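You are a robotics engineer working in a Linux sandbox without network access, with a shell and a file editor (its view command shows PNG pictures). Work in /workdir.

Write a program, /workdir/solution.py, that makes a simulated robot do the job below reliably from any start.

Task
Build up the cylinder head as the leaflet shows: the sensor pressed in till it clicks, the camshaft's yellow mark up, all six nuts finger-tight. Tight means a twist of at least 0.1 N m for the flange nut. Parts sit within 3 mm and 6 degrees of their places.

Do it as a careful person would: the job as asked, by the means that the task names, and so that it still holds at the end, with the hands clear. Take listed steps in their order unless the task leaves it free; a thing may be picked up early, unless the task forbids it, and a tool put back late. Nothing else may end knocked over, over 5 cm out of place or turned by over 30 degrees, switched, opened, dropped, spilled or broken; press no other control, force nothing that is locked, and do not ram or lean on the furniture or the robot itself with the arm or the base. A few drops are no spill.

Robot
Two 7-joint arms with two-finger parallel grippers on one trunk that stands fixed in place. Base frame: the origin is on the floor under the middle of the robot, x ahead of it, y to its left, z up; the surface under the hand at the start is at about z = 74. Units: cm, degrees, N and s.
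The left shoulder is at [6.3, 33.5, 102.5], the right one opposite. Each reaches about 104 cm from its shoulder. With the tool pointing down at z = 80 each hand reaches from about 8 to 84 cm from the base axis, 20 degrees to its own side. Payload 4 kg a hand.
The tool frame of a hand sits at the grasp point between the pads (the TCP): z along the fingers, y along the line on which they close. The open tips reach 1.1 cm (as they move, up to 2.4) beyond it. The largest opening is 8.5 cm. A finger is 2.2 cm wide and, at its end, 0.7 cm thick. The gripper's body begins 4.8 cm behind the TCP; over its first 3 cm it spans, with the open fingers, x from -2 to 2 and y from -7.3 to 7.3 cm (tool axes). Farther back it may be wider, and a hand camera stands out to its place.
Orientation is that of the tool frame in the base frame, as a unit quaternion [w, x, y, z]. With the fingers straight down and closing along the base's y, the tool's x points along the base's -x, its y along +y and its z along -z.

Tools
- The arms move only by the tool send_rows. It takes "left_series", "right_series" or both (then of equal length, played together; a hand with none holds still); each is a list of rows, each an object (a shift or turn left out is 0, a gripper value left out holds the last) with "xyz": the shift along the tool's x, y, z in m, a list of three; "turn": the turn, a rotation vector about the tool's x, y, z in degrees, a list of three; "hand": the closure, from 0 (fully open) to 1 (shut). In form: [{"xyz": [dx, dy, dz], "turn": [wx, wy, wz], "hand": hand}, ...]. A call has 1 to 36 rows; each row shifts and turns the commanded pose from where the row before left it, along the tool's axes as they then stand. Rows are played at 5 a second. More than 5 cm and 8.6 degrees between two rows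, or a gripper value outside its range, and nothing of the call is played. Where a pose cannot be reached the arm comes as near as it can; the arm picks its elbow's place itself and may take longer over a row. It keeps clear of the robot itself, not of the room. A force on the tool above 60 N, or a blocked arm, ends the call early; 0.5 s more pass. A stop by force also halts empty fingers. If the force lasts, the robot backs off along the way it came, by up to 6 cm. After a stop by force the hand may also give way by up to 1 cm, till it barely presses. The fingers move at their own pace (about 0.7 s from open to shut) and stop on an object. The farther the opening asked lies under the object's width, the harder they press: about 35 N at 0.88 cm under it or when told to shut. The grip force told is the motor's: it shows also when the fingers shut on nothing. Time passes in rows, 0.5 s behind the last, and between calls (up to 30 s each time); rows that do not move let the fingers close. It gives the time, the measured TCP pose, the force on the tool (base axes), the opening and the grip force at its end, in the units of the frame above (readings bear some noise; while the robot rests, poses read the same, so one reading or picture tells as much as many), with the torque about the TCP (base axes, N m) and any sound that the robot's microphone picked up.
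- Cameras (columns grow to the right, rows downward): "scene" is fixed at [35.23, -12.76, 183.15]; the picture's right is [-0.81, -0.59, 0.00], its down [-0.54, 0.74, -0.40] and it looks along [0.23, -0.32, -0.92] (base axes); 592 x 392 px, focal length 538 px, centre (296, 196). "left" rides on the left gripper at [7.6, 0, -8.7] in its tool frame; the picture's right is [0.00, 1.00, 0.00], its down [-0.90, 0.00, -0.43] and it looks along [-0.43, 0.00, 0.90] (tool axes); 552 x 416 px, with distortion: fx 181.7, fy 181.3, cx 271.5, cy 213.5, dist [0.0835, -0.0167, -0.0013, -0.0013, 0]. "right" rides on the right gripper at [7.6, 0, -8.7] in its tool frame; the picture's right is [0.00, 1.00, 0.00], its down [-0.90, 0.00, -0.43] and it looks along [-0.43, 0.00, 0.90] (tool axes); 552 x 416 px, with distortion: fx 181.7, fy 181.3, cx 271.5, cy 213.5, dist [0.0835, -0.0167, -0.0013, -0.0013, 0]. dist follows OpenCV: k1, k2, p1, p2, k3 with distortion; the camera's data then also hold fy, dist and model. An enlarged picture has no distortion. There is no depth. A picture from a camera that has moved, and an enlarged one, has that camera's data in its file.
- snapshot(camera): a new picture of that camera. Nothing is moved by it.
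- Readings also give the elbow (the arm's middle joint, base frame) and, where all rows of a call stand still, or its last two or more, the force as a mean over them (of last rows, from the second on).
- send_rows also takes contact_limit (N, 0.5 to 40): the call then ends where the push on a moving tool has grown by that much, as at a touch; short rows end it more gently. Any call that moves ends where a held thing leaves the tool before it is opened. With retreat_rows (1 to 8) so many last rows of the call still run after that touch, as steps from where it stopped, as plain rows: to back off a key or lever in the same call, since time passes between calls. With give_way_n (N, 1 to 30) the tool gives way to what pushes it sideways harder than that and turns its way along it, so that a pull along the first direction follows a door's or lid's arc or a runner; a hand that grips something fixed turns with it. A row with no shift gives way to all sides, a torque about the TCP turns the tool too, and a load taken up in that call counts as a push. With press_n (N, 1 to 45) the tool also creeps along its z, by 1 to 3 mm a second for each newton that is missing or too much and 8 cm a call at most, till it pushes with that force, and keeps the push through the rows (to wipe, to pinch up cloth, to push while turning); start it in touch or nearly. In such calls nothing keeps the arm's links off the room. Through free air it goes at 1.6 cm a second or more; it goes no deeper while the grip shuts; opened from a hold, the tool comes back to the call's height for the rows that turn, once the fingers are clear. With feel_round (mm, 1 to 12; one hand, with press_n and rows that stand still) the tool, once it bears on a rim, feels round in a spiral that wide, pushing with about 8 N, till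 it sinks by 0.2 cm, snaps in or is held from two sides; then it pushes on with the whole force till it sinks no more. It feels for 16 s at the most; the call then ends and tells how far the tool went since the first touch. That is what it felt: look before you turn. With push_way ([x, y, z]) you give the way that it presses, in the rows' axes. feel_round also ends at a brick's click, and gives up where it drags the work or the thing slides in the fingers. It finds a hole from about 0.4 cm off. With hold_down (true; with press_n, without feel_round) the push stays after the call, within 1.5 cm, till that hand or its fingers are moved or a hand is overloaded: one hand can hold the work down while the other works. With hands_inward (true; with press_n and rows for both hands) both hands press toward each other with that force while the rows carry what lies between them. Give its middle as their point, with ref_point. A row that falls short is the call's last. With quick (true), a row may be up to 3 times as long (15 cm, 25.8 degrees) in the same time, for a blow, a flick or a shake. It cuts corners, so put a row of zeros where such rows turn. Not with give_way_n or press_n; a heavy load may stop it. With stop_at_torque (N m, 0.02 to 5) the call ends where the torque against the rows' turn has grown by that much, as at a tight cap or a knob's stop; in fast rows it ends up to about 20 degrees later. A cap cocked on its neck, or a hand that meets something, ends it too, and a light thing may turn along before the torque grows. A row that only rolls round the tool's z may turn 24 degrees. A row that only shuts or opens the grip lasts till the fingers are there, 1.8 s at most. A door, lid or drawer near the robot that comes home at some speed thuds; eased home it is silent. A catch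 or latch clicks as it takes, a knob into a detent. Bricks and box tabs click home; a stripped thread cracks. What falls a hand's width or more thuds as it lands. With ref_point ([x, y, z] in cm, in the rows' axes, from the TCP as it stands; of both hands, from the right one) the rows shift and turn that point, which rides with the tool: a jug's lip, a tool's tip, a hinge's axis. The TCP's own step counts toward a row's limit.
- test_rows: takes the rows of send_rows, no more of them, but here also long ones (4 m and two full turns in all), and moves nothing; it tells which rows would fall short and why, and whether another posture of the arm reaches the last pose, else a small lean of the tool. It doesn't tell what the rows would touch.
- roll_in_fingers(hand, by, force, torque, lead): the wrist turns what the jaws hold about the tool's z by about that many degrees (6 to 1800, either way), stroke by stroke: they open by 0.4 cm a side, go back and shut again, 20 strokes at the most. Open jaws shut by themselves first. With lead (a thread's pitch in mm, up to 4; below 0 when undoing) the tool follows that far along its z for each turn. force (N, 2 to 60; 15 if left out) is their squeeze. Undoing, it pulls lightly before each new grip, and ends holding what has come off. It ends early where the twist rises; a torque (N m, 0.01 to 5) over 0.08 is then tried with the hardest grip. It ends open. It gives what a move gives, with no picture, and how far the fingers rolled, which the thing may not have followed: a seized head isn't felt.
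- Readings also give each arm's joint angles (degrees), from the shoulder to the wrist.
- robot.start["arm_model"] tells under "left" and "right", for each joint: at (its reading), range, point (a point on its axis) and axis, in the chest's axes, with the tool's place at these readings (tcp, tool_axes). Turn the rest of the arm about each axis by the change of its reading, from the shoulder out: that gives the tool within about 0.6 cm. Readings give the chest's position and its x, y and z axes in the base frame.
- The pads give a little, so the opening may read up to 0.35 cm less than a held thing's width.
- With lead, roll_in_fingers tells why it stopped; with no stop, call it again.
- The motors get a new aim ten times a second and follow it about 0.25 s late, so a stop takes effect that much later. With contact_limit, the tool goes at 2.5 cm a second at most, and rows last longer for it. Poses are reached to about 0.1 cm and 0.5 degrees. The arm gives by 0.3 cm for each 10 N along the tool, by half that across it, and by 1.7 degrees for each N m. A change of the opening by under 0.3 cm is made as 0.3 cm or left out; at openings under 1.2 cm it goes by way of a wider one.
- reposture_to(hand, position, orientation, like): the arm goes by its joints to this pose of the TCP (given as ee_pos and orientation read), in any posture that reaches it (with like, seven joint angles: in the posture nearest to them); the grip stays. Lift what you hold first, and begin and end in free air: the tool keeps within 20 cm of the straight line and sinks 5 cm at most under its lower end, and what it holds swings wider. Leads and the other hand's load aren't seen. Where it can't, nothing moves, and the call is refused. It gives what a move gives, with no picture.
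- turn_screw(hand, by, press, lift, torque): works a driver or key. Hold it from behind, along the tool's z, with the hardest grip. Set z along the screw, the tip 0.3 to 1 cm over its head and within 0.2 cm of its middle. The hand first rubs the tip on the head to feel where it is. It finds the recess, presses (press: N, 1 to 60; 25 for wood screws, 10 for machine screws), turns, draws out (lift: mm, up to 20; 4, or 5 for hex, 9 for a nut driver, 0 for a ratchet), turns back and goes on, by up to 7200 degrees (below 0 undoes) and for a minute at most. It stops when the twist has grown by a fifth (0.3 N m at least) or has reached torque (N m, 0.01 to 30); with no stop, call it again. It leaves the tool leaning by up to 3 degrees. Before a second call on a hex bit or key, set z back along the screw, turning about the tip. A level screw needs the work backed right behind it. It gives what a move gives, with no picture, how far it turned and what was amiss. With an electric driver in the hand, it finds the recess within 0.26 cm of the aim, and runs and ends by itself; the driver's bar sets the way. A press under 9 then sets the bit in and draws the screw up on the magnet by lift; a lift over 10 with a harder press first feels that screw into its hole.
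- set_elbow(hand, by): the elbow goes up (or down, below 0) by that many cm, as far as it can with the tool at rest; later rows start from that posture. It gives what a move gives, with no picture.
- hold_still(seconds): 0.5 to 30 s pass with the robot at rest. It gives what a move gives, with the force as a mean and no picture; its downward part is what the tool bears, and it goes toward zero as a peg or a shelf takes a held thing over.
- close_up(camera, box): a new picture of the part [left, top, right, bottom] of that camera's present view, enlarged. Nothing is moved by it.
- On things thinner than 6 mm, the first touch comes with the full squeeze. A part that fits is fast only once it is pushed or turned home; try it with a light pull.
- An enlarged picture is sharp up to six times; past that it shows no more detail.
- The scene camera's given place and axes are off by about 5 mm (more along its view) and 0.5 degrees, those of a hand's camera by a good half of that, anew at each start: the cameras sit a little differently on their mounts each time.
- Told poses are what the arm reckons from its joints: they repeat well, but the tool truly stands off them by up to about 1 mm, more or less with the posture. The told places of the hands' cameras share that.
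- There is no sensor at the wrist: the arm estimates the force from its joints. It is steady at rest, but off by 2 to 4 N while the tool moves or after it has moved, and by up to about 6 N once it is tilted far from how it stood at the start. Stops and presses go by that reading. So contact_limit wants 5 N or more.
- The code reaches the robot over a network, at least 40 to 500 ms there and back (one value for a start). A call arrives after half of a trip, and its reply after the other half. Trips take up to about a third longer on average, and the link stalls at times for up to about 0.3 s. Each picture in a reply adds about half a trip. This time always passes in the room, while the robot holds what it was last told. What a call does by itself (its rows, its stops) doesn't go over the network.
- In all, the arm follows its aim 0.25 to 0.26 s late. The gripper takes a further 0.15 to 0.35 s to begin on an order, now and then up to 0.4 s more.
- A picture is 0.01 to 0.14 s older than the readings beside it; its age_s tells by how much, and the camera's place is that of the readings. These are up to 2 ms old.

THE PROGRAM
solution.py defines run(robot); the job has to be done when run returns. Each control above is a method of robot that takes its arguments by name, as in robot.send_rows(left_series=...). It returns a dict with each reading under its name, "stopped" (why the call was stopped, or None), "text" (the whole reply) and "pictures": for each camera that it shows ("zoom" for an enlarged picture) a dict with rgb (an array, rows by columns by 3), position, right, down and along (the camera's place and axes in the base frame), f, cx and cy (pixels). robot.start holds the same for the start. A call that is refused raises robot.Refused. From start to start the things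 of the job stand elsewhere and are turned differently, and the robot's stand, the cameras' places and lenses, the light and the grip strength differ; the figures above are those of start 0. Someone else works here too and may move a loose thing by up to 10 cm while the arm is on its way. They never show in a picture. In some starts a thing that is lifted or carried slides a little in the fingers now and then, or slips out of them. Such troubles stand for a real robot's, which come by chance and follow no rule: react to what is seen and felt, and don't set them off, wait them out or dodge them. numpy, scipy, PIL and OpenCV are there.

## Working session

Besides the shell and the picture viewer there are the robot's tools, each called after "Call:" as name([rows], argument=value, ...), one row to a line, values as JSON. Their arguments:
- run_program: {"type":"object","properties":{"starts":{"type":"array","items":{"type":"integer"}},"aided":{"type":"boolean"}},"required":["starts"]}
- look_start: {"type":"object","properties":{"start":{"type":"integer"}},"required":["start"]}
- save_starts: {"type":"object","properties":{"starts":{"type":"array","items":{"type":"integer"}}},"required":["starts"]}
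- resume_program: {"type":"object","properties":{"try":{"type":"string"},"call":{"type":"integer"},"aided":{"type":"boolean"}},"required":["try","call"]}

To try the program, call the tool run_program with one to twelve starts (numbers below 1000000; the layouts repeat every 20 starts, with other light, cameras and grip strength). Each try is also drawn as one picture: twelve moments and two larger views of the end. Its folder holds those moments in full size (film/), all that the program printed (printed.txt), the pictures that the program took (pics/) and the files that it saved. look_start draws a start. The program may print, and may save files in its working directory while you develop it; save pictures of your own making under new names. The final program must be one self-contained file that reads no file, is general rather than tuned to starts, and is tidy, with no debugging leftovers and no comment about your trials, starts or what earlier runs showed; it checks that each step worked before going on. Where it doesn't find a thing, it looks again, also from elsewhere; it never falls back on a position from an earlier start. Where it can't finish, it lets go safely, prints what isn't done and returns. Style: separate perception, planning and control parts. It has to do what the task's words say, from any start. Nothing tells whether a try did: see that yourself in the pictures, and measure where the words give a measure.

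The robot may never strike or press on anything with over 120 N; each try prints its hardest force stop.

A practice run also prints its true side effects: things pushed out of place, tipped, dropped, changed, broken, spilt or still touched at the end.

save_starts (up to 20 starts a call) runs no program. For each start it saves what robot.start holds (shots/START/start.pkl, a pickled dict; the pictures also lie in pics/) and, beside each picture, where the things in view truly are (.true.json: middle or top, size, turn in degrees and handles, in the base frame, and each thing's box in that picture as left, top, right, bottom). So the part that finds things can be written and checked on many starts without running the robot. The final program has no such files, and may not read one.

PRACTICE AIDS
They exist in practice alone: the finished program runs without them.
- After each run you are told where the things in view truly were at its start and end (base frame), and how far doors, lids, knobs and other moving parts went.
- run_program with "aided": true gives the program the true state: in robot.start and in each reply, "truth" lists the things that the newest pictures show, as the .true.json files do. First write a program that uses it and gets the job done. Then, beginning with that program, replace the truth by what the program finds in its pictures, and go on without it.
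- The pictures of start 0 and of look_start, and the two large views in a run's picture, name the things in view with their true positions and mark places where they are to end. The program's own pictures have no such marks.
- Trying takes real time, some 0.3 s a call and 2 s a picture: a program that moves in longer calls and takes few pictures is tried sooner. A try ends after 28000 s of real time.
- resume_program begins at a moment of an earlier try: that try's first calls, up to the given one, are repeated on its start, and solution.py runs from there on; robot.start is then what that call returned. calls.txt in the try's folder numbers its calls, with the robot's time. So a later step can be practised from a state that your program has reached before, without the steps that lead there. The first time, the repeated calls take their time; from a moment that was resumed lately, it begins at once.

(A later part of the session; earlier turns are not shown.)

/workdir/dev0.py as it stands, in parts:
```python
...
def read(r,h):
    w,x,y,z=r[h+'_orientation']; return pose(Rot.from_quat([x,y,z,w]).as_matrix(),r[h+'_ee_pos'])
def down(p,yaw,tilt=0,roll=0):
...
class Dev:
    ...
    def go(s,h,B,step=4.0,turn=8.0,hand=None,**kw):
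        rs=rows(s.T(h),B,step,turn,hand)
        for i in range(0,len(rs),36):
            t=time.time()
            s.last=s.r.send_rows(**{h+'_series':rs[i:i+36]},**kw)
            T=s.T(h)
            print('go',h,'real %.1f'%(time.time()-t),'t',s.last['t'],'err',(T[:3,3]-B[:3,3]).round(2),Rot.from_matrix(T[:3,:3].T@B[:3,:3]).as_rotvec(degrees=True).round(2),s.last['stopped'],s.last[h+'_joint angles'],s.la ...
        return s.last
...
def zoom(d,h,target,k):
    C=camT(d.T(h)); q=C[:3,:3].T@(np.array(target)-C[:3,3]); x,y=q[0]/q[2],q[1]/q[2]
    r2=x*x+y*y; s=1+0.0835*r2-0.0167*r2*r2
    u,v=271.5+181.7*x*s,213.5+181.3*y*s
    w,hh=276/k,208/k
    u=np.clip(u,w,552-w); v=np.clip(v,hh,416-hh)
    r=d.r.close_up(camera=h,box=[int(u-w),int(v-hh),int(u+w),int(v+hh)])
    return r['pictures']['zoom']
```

View /workdir/v/a.png

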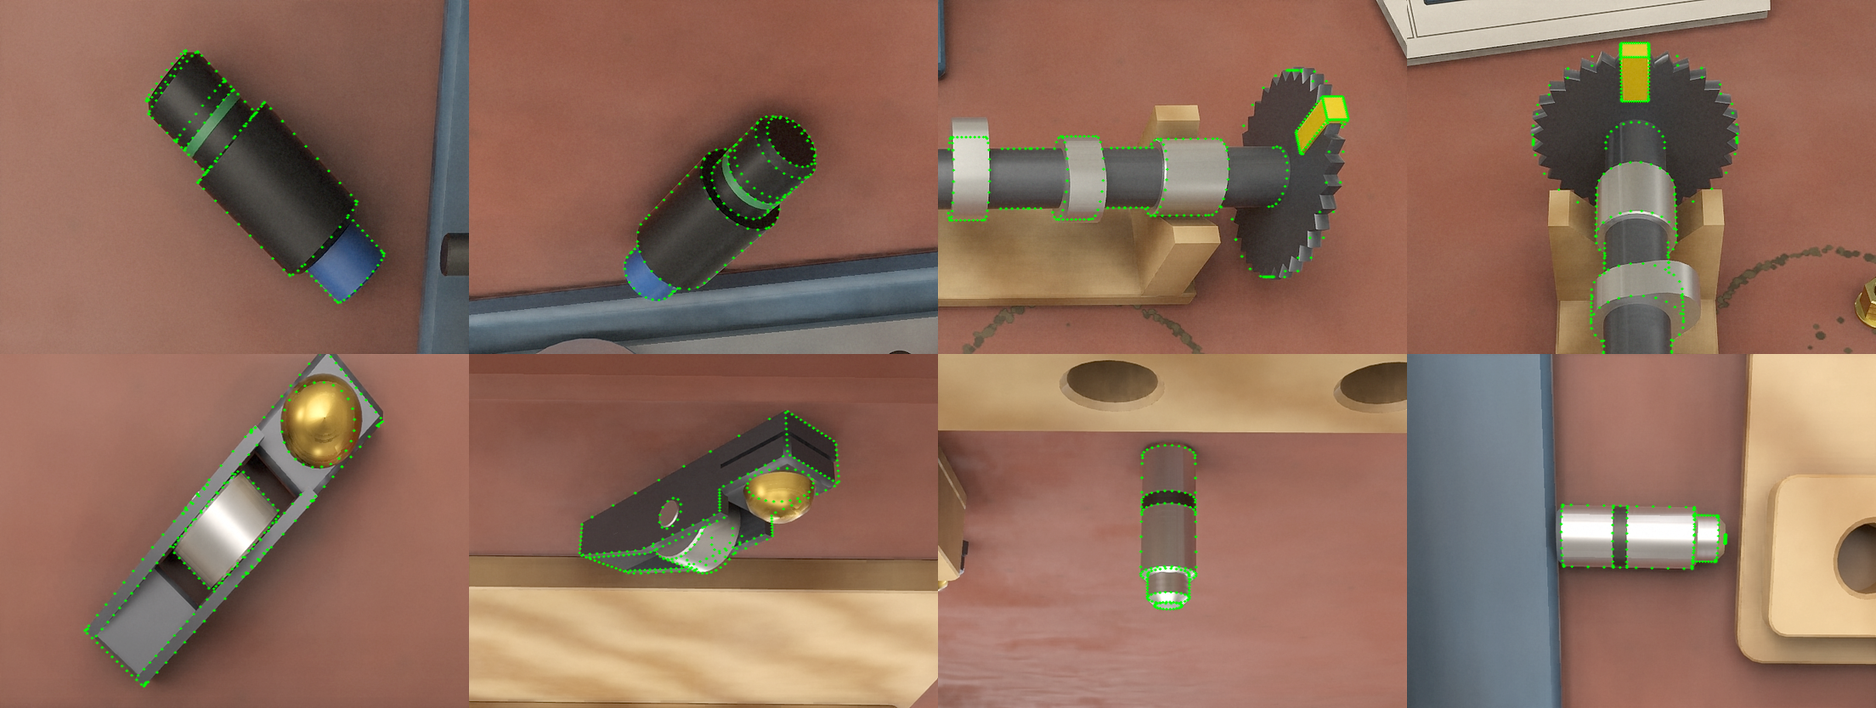

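```bash
cd /workdir
cat > src/00_geometry.py <<'E'
"""Builds up a cylinder head: lash adjusters, roller followers, sensor, camshaft, caps, nuts.

Units are cm, degrees, N and s. Poses are 4 x 4 matrices.
The file has five parts: geometry, models, perception, planning and control.
"""
from dataclasses import dataclass, field
from functools import lru_cache

import cv2
import numpy as np
from scipy.spatial.transform import Rotation

# ======================================================================================
# Geometry
# ======================================================================================

X, Y, Z = np.eye(3)


def unit(v):
    v = np.asarray(v, float)
    return v / (np.linalg.norm(v, axis=-1, keepdims=True) + 1e-12)


def pose_of(rotation=np.eye(3), position=(0, 0, 0)):
    pose = np.eye(4)
    pose[:3, :3], pose[:3, 3] = rotation, position
    return pose


def shift(x=0.0, y=0.0, z=0.0):
    return pose_of(position=(x, y, z))


def turn(axis, angle):
    return pose_of(cv2.Rodrigues(unit(axis) * np.radians(angle))[0])


def nudge(step):
    """The pose made of a shift step[:3] and a rotation vector step[3:]."""
    return pose_of(cv2.Rodrigues(np.radians(np.asarray(step[3:], float)))[0], step[:3])


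def inverse(pose):
    back = pose[:3, :3].T
    return pose_of(back, -back @ pose[:3, 3])


def carry(pose, points):
    return np.asarray(points, float) @ pose[:3, :3].T + pose[:3, 3]


def moved(pose, offset):
    """The pose shifted by an offset that is given in the outer frame."""
    return pose_of(pose[:3, :3], pose[:3, 3] + offset)


def step_between(a, b):
    """Shift and rotation vector that lead from pose a to pose b, in a's axes."""
    change = inverse(a) @ b
    return np.r_[change[:3, 3], Rotation.from_matrix(change[:3, :3]).as_rotvec(degrees=True)]


def gap_between(a, b):
    """Distance and angle between two poses."""
    step = step_between(a, b)
    return np.linalg.norm(step[:3]), np.linalg.norm(step[3:])


def angle_between(a, b):
    return np.degrees(np.arccos(np.clip(np.sum(unit(a) * unit(b), -1), -1, 1)))


def angle_about(axis, a, b):
    """The signed angle from a to b, seen along the axis."""
    a, b = a - axis * (a @ axis), b - axis * (b @ axis)
    return np.degrees(np.arctan2(np.linalg.det([a, b, axis]), a @ b))


def aligning(a, b):
    """The smallest rotation that turns direction a into direction b."""
    axis = np.cross(a, b)
    if np.linalg.norm(axis) < 1e-9:
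        axis = np.cross(a, X if abs(unit(a)[0]) < 0.9 else Y)
    return turn(axis, angle_between(a, b))


def wrapped(angle, period=360.0):
    return (angle + period / 2) % period - period / 2


def heading(direction):
    return np.degrees(np.arctan2(direction[1], direction[0]))


def pointing_down(position, yaw):
    """The tool pose with the fingers straight down and the camera on the side of yaw."""
    return moved(turn(Z, yaw) @ turn(X, 180), position)
E
cat > exp_arm.py <<'E'
exec(open('/workdir/src/00_geometry.py').read())
def joints(h,T,sw=20):
    s=1 if h=='left' else -1; S=np.array([6.3,33.5*s,102.5]); z=T[:3,2]; W=T[:3,3]-31*z
    u=unit; d=min(np.linalg.norm(W-S),73.4); e=u(W-S); a,b=42.08,31.43
    x=(a*a-b*b+d*d)/2/d; side=u(np.cross([0,0,1],e)); up=np.cross(e,side); E=S+x*e+np.sqrt(a*a-x*x)*(up*np.cos(np.radians(sw))+s*side*np.sin(np.radians(sw)))
    U,F=u(E-S),u(W-E); ang=lambda p,q,n:angle_about(n,p,q)
    a2,a4,a6=u(np.cross([0,0,1],U)),u(np.cross(U,F)),u(np.cross(F,z))
    return [-s*heading(U),angle_between(U,Z),s*ang(a2,a4,U),ang(U,F,a4),s*ang(a4,a6,F),ang(F,z,a6),s*ang(-a6,T[:3,1],z)]
class A:
    def __init__(s,robot,h,st): s.r=robot; s.h=h; s.st=st; s.aim=s.T
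    @property
    def T(s):
        w,x,y,z=s.st['r'][s.h+'_orientation']; return pose_of(Rotation.from_quat([x,y,z,w]).as_matrix(),s.st['r'][s.h+'_ee_pos'])
    def say(s,tag):
        r=s.st['r']; h=s.h
        ex={k:v for k,v in r.items() if not k.startswith(('left_','right_','chest','left joints','right joints')) and k not in('text','t','pictures','stopped','truth')}
        print(tag,r['t'],'H',carry(inverse(H),s.T[:3,3]).round(2),'e',step_between(s.aim,s.T).round(2),'F',r[h+'_ft_force'],'M',r[h+'_ft_torque'],'w',r[h+'_width'],r[h+'_gripper_force'],r['stopped'] or '',ex or '')
    def call(s,name,tag=None,**kw):
        r=getattr(s.r,name)(**kw); s.st['r']=r
        if tag: s.say(tag)
        return r
    def go(s,B,step=4.,trn=8.,tag=None,hand=None,**kw):
        A_=s.aim; d=B[:3,3]-A_[:3,3]; w=step_between(A_,B)[3:]
        n=int(max(1,np.ceil(np.linalg.norm(d)/step),np.ceil(np.linalg.norm(w)/trn))); rs=[];R=A_[:3,:3]
        for i in range(n):
            rs.append({'xyz':(R.T@d/n/100).tolist(),'turn':(w/n).tolist()}); R=R@nudge(np.r_[0,0,0,w/n])[:3,:3]
            if hand is not None: rs[-1]['hand']=hand
        s.aim=B
        for i in range(0,n,36):
            r=s.call('send_rows',**{s.h+'_series':rs[i:i+36]},**kw)
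            if r['stopped']: break
        if tag or r['stopped'] or gap_between(B,s.T)[0]>.4: s.say(tag or 'GO')
        if r['stopped']: s.aim=s.T
        return r
    def rep(s,T):
        x,y,z,w=Rotation.from_matrix(T[:3,:3]).as_quat()
        s.call('reposture_to',hand=s.h,position=T[:3,3].tolist(),orientation=[w,x,y,z],like=[float(v) for v in joints(s.h,T)]); s.aim=T
    def grip(s,w,tag=None): return s.call('send_rows',tag,**{s.h+'_series':[{'hand':float(np.clip(1-w/8.52,0,1))}]})
    def press(s,tag,n=1,**kw):
        r=s.call('send_rows',tag,**{s.h+'_series':[{}]*n},**kw); s.aim=s.T; return r
    def zoom(s,target,k):
        C=s.T@shift(7.66,0,-8.7)@turn(Y,-25.48)@turn(Z,90); q=carry(inverse(C),target); x,y=q[:2]/q[2]
        r2=x*x+y*y; f=1+0.0835*r2-0.0167*r2*r2; w,hh=276/k,208/k
        u=np.clip(271.5+181.7*x*f,w,552-w); v=np.clip(213.5+181.3*y*f,hh,416-hh)
        r=s.r.close_up(camera=s.h,box=[int(u-w),int(v-hh),int(u+w),int(v+hh)])
        return r
H=moved(turn(Z,-89.95),[65.99,1.565,74.0])
def hd(x,y,z,yaw): return H@pointing_down([x,y,z],yaw)
def up(T,z): return moved(T,[0,0,z])
def truth(r,name):
    for t in r.get('truth',[]):
        if name in t['name']: print('   truth',t['name'],carry(inverse(H),t['centre']).round(2),t['yaw'],t['tilt'],np.round(np.array(t['foot_top_z'])-74,2))
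E
cat > solution.py <<'E'
exec(open('/workdir/exp_arm.py').read())
def run(robot):
    st={'r':robot.start}; L=A(robot,'left',st); R=A(robot,'right',st)
    R.rep(pointing_down([35,-45,105],0))
    # table height by touch
    P=pointing_down([58,42,80],0); L.rep(up(P,15)); L.grip(0); L.go(up(P,-2.5)); L.go(up(P,-5),step=.08,contact_limit=5,tag='table'); L.go(up(P,10))
    # adjuster
    G=pointing_down([74.5,32.8,74+2.0+2.4],0)
    L.grip(3); L.go(up(G,6)); L.zoom([74.5,32.8,76],4); L.go(G,step=1.5,tag='at'); L.grip(0,'grip'); L.go(up(G,18),tag='lift')
    L.zoom(carry(L.T,[0,0,2.5]),5)
    S=hd(-7,-2.2,7.2+2.0+2.4,0)
    L.go(up(S,10)); L.go(up(S,1.5),step=2); L.zoom(carry(L.T,[0,0,4]),4)
    L.go(up(S,-2.6),step=.15,contact_limit=6,tag='insert'); L.zoom(carry(L.T,[0,0,2]),4)
    L.press('feel',press_n=10,feel_round=3); 
    L.grip(2.2,'open'); L.go(up(L.aim,4)); truth(L.zoom(carry(H,[-7,-2.2,8]),4),'adj')
    L.grip(0); L.go(up(S,-.2)); L.go(up(S,-2),step=.08,contact_limit=6,tag='push'); L.go(up(S,10)); truth(L.zoom(carry(H,[-7,-2.2,8]),4),'adj')
    # follower at (52.2,30.8) yaw -134 : long axis = local y ; ball at -y
    F=moved(turn(Z,-134),[52.2,30.8,74]); 
    g=pointing_down([0,0,.35+2.4],90)
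    G=F@g; print(np.round(joints('left',G)))
    L.grip(3); L.go(up(G,18)); L.go(up(G,5)); L.zoom(F[:3,3],3); L.go(G,step=1.5,tag='at'); L.grip(0,'grip'); L.go(up(G,18),tag='lift'); L.zoom(carry(L.T,[0,0,2]),3)
    S=H@shift(-7,0,8.3)@g
    L.go(up(S,10)); L.go(up(S,1.5),step=2); L.zoom(carry(L.T,[0,0,3]),3)
    L.go(up(S,-1),step=.08,contact_limit=5,tag='place'); truth(L.zoom(carry(L.T,[0,0,2]),3),'foll')
    L.grip(2.2,'open'); L.go(up(L.aim,6)); truth(L.zoom(carry(H,[-7,0,8]),4),'foll')
    L.go(up(S,12)); L.go(hd(-7,-12,17,90)@turn(Y,50)); L.zoom(carry(H,[-7,0,8]),5)
E
```

```text
(no output)
```

Call:
run_program(starts=[3], aided=true)

```text
start 3: the program ran to its end; ended at 84 s after 46 calls; force stops 0; side effects: none; picture: runs/009_start3/film.png
truly, at the start (base frame, cm): lash adjuster middle [74.5, 32.8, 75.8], turned 91.0 degrees; roller follower middle [81.9, 24.2, 74.9], turned -144.0 degrees; lash adjuster middle [75.2, 13.8, 74.6], turned 91.0 degrees; roller follower middle [58.1, 18.6, 74.9], turned 91.0 degrees; lash adjuster middle [66.9, 19.3, 74.6], turned 179.0 degrees; roller follower middle [52.2, 30.8, 74.9], turned -134.0 degrees; lash adjuster middle [83.2, 15.0, 75.8], turned 33.0 degrees; roller follower middle [80.0, 2.8, 74.9], turned -66.0 degrees; camshaft middle [71.2, -22.1, 78.1], turned -180.0 degrees; bearing cap middle [82.5, -4.5, 74.9], turned 150.0 degrees; bearing cap middle [69.2, -39.1, 74.9], turned -133.0 degrees; bearing cap middle [61.6, -33.5, 74.9], turned -141.0 degrees; flange nut middle [72.7, -33.0, 74.6], turned -131.0 degrees; flange nut middle [60.4, -50.9, 74.6], turned -72.0 degrees; flange nut middle [72.5, -28.4, 74.6], turned 113.0 degrees; flange nut middle [54.1, -31.7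, 74.6], turned -160.0 degrees
truly, at the end (base frame, cm): lash adjuster middle [63.8, 8.5, 80.8], turned 2.0 degrees; roller follower middle [81.9, 24.2, 74.9], turned -144.0 degrees; lash adjuster middle [75.2, 13.8, 74.6], turned 91.0 degrees; roller follower middle [58.1, 18.6, 74.9], turned 91.0 degrees; lash adjuster middle [66.9, 19.3, 74.6], turned 179.0 degrees; roller follower middle [65.9, 8.5, 83.1], turned -90.0 degrees; lash adjuster middle [83.2, 15.0, 75.8], turned 33.0 degrees; roller follower middle [80.0, 2.8, 74.9], turned -66.0 degrees; camshaft middle [71.2, -22.1, 78.1], turned -180.0 degrees; bearing cap middle [82.5, -4.5, 74.9], turned 150.0 degrees; bearing cap middle [69.2, -39.1, 74.9], turned -133.0 degrees; bearing cap middle [61.6, -33.5, 74.9], turned -141.0 degrees; flange nut middle [72.7, -33.0, 74.6], turned -131.0 degrees; flange nut middle [60.4, -50.9, 74.6], turned -72.0 degrees; flange nut middle [72.5, -28.4, 74.6], turned 113.0 degrees; flange nut middle [54.1, -31.7, 74.6], turned -160.0 degrees
3] w 2.16 0.0  
   truth lash adjuster [-6.94 -2.18  6.8 ] 2.0 0 [5.  8.6]
   truth lash adjuster [-12.23   9.22   0.6 ] 91.0 90 [-0.1  1.3]
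   truth lash adjuster [-17.73   0.93   0.6 ] 179.0 90 [-0.1  1.3]
   truth lash adjuster [-13.42  17.22   1.8 ] 33.0 0 [0.  3.6]
push 56.9 H [-7.04 -2.16 10.96] e [-0.04 -0.04 -1.36 -0.24 -0.08  0.21] F [0.2, -0.4, 1.6] M [-0.11, -0.19, 0.09] w 0.0 28.1 stopped in row 11 (left hand): the force on the tool changed by as much as was asked; the commanded pose now lies on the row's line, as far along as the tool got {'stopped in row 11 (left hand)': "the force on the tool changed by as much as was asked; the commanded pose now lies on the row's line, as far along as the tool got"}
   truth lash adjuster [-6.94 -2.18  6.8 ] 2.0 0 [5.  8.6]
   truth lash adjuster [-12.23   9.22   0.6 ] 91.0 90 [-0.1  1.3]
   truth lash adjuster [-17.73   0.93   0.6 ] 179.0 90 [-0.1  1.3]
   truth lash adjuster [-13.42  17.22   1.8 ] 33.0 0 [0.  3.6]
[-15.  45. -28. 103.  32.  39.  12.]
at 64.3 H [-29.16 -13.87   2.69] e [-0.02  0.14  0.06 -0.26 -0.02 -0.1 ] F [1.2, 0.2, 1.2] M [-0.12, 0.07, -0.08] w 2.99 0.1  
grip 65.7 H [-29.16 -13.89   2.71] e [-0.03  0.16  0.04 -0.26 -0.02 -0.1 ] F [1.1, 0.1, 1.2] M [-0.13, 0.04, -0.08] w 1.4 35.5  
lift 67.3 H [-29.22 -13.97  20.75] e [-0.13  0.17  0.   -0.06  0.15 -0.21] F [-0.5, 0.7, 1.0] M [-0.1, -0.17, -0.09] w 1.4 34.6  
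place 76.9 H [-6.91 -0.05 10.91] e [-0.05  0.09 -0.86  0.11  0.11 -0.29] F [0.9, 1.1, 1.2] M [-0.19, -0.05, 0.0] w 1.4 34.6 stopped in row 27 (left hand): the force on the tool changed by as much as was asked; the commanded pose now lies on the row's line, as far along as the tool got {'stopped in row 27 (left hand)': "the force on the tool changed by as much as was asked; the commanded pose now lies on the row's line, as far along as the tool got"}
   truth roller follower [-22.62  15.93   0.9 ] -144.0 0 [0.  1.7]
   truth roller follower [-17.04  -7.88   0.9 ] 91.0 0 [0.  1.7]
   truth roller follower [-6.93  0.02  9.1 ] -90.0 0 [8.2 9.9]
   truth roller follower [-1.22 14.01  0.9 ] -66.0 0 [0.  1.7]
open 78.4 H [-6.92 -0.06 10.91] e [-0.01 -0.01  0.   -0.    0.    0.11] F [0.7, 1.2, 0.5] M [-0.19, -0.07, 0.01] w 2.21 0.0  
   truth roller follower [-22.62  15.93   0.9 ] -144.0 0 [0.  1.7]
   truth roller follower [-17.04  -7.88   0.9 ] 91.0 0 [0.  1.7]
   truth roller follower [-6.94 -0.08  9.1 ] -90.0 0 [8.2 9.9]
   truth roller follower [-1.22 14.01  0.9 ] -66.0 0 [0.  1.7]
```

```bash
cd /workdir && ls -la && cat src/00_geometry.py
```

```text
total 96
drwxr-xr-x  9 agent agent 4096 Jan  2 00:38 .
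drwxr-xr-x 22 root  root  4096 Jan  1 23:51 ..
drwxr-xr-x  2 agent agent 4096 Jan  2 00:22 __pycache__
-rw-r--r--  1 agent agent 2470 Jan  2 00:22 dev0.py
-rw-r--r--  1 agent agent 3288 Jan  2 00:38 exp_arm.py
-rw-r--r--  1 agent agent 5109 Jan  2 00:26 fitdev.py
-rw-r--r--  1 agent agent 2424 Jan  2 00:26 fithead.py
-rw-r--r--  1 agent agent 1627 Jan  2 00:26 fithead2.py
-rw-r--r--  1 agent agent 3461 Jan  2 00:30 fitparts.py
-rw-r--r--  1 agent agent 1585 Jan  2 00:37 fp2.py
-rw-r--r--  1 agent agent 1343 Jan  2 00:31 grid.py
-rw-r--r--  1 agent agent 2657 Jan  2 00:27 head_p.pkl
-rw-r--r--  1 agent agent  740 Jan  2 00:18 mont.py
drwxr-xr-x  2 agent agent 4096 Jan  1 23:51 pics
drwxr-xr-x 10 agent agent 4096 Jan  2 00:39 runs
drwxr-xr-x 22 agent agent 4096 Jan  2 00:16 shots
-rw-r--r--  1 agent agent 1772 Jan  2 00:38 solution.py
drwxr-xr-x  2 agent agent 4096 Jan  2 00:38 src
drwxr-xr-x  3 agent agent 4096 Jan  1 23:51 start0
-rw-r--r--  1 agent agent  692 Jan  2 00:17 tr.py
-rw-r--r--  1 agent agent  640 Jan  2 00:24 tri.py
drwxr-xr-x  2 agent agent 4096 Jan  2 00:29 v
"""Builds up a cylinder head: lash adjusters, roller followers, sensor, camshaft, caps, nuts.

Units are cm, degrees, N and s. Poses are 4 x 4 matrices.
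The file has five parts: geometry, models, perception, planning and control.
"""
from dataclasses import dataclass, field
from functools import lru_cache

import cv2
import numpy as np
from scipy.spatial.transform import Rotation

# ======================================================================================
# Geometry
# ======================================================================================

X, Y, Z = np.eye(3)


def unit(v):
    v = np.asarray(v, float)
    return v / (np.linalg.norm(v, axis=-1, keepdims=True) + 1e-12)


def pose_of(rotation=np.eye(3), position=(0, 0, 0)):
    pose = np.eye(4)
    pose[:3, :3], pose[:3, 3] = rotation, position
    return pose


def shift(x=0.0, y=0.0, z=0.0):
    return pose_of(position=(x, y, z))


def turn(axis, angle):
    return pose_of(cv2.Rodrigues(unit(axis) * np.radians(angle))[0])


def nudge(step):
    """The pose made of a shift step[:3] and a rotation vector step[3:]."""
    return pose_of(cv2.Rodrigues(np.radians(np.asarray(step[3:], float)))[0], step[:3])


def inverse(pose):
    back = pose[:3, :3].T
    return pose_of(back, -back @ pose[:3, 3])


def carry(pose, points):
    return np.asarray(points, float) @ pose[:3, :3].T + pose[:3, 3]


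def moved(pose, offset):
    """The pose shifted by an offset that is given in the outer frame."""
    return pose_of(pose[:3, :3], pose[:3, 3] + offset)


def step_between(a, b):
    """Shift and rotation vector that lead from pose a to pose b, in a's axes."""
    change = inverse(a) @ b
    return np.r_[change[:3, 3], Rotation.from_matrix(change[:3, :3]).as_rotvec(degrees=True)]


def gap_between(a, b):
    """Distance and angle between two poses."""
    step = step_between(a, b)
    return np.linalg.norm(step[:3]), np.linalg.norm(step[3:])


def angle_between(a, b):
    return np.degrees(np.arccos(np.clip(np.sum(unit(a) * unit(b), -1), -1, 1)))


def angle_about(axis, a, b):
    """The signed angle from a to b, seen along the axis."""
    a, b = a - axis * (a @ axis), b - axis * (b @ axis)
    return np.degrees(np.arctan2(np.linalg.det([a, b, axis]), a @ b))


def aligning(a, b):
    """The smallest rotation that turns direction a into direction b."""
    axis = np.cross(a, b)
    if np.linalg.norm(axis) < 1e-9:
        axis = np.cross(a, X if abs(unit(a)[0]) < 0.9 else Y)
    return turn(axis, angle_between(a, b))


def wrapped(angle, period=360.0):
    return (angle + period / 2) % period - period / 2


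def heading(direction):
    return np.degrees(np.arctan2(direction[1], direction[0]))


def pointing_down(position, yaw):
    """The tool pose with the fingers straight down and the camera on the side of yaw."""
    return moved(turn(Z, yaw) @ turn(X, 180), position)
```

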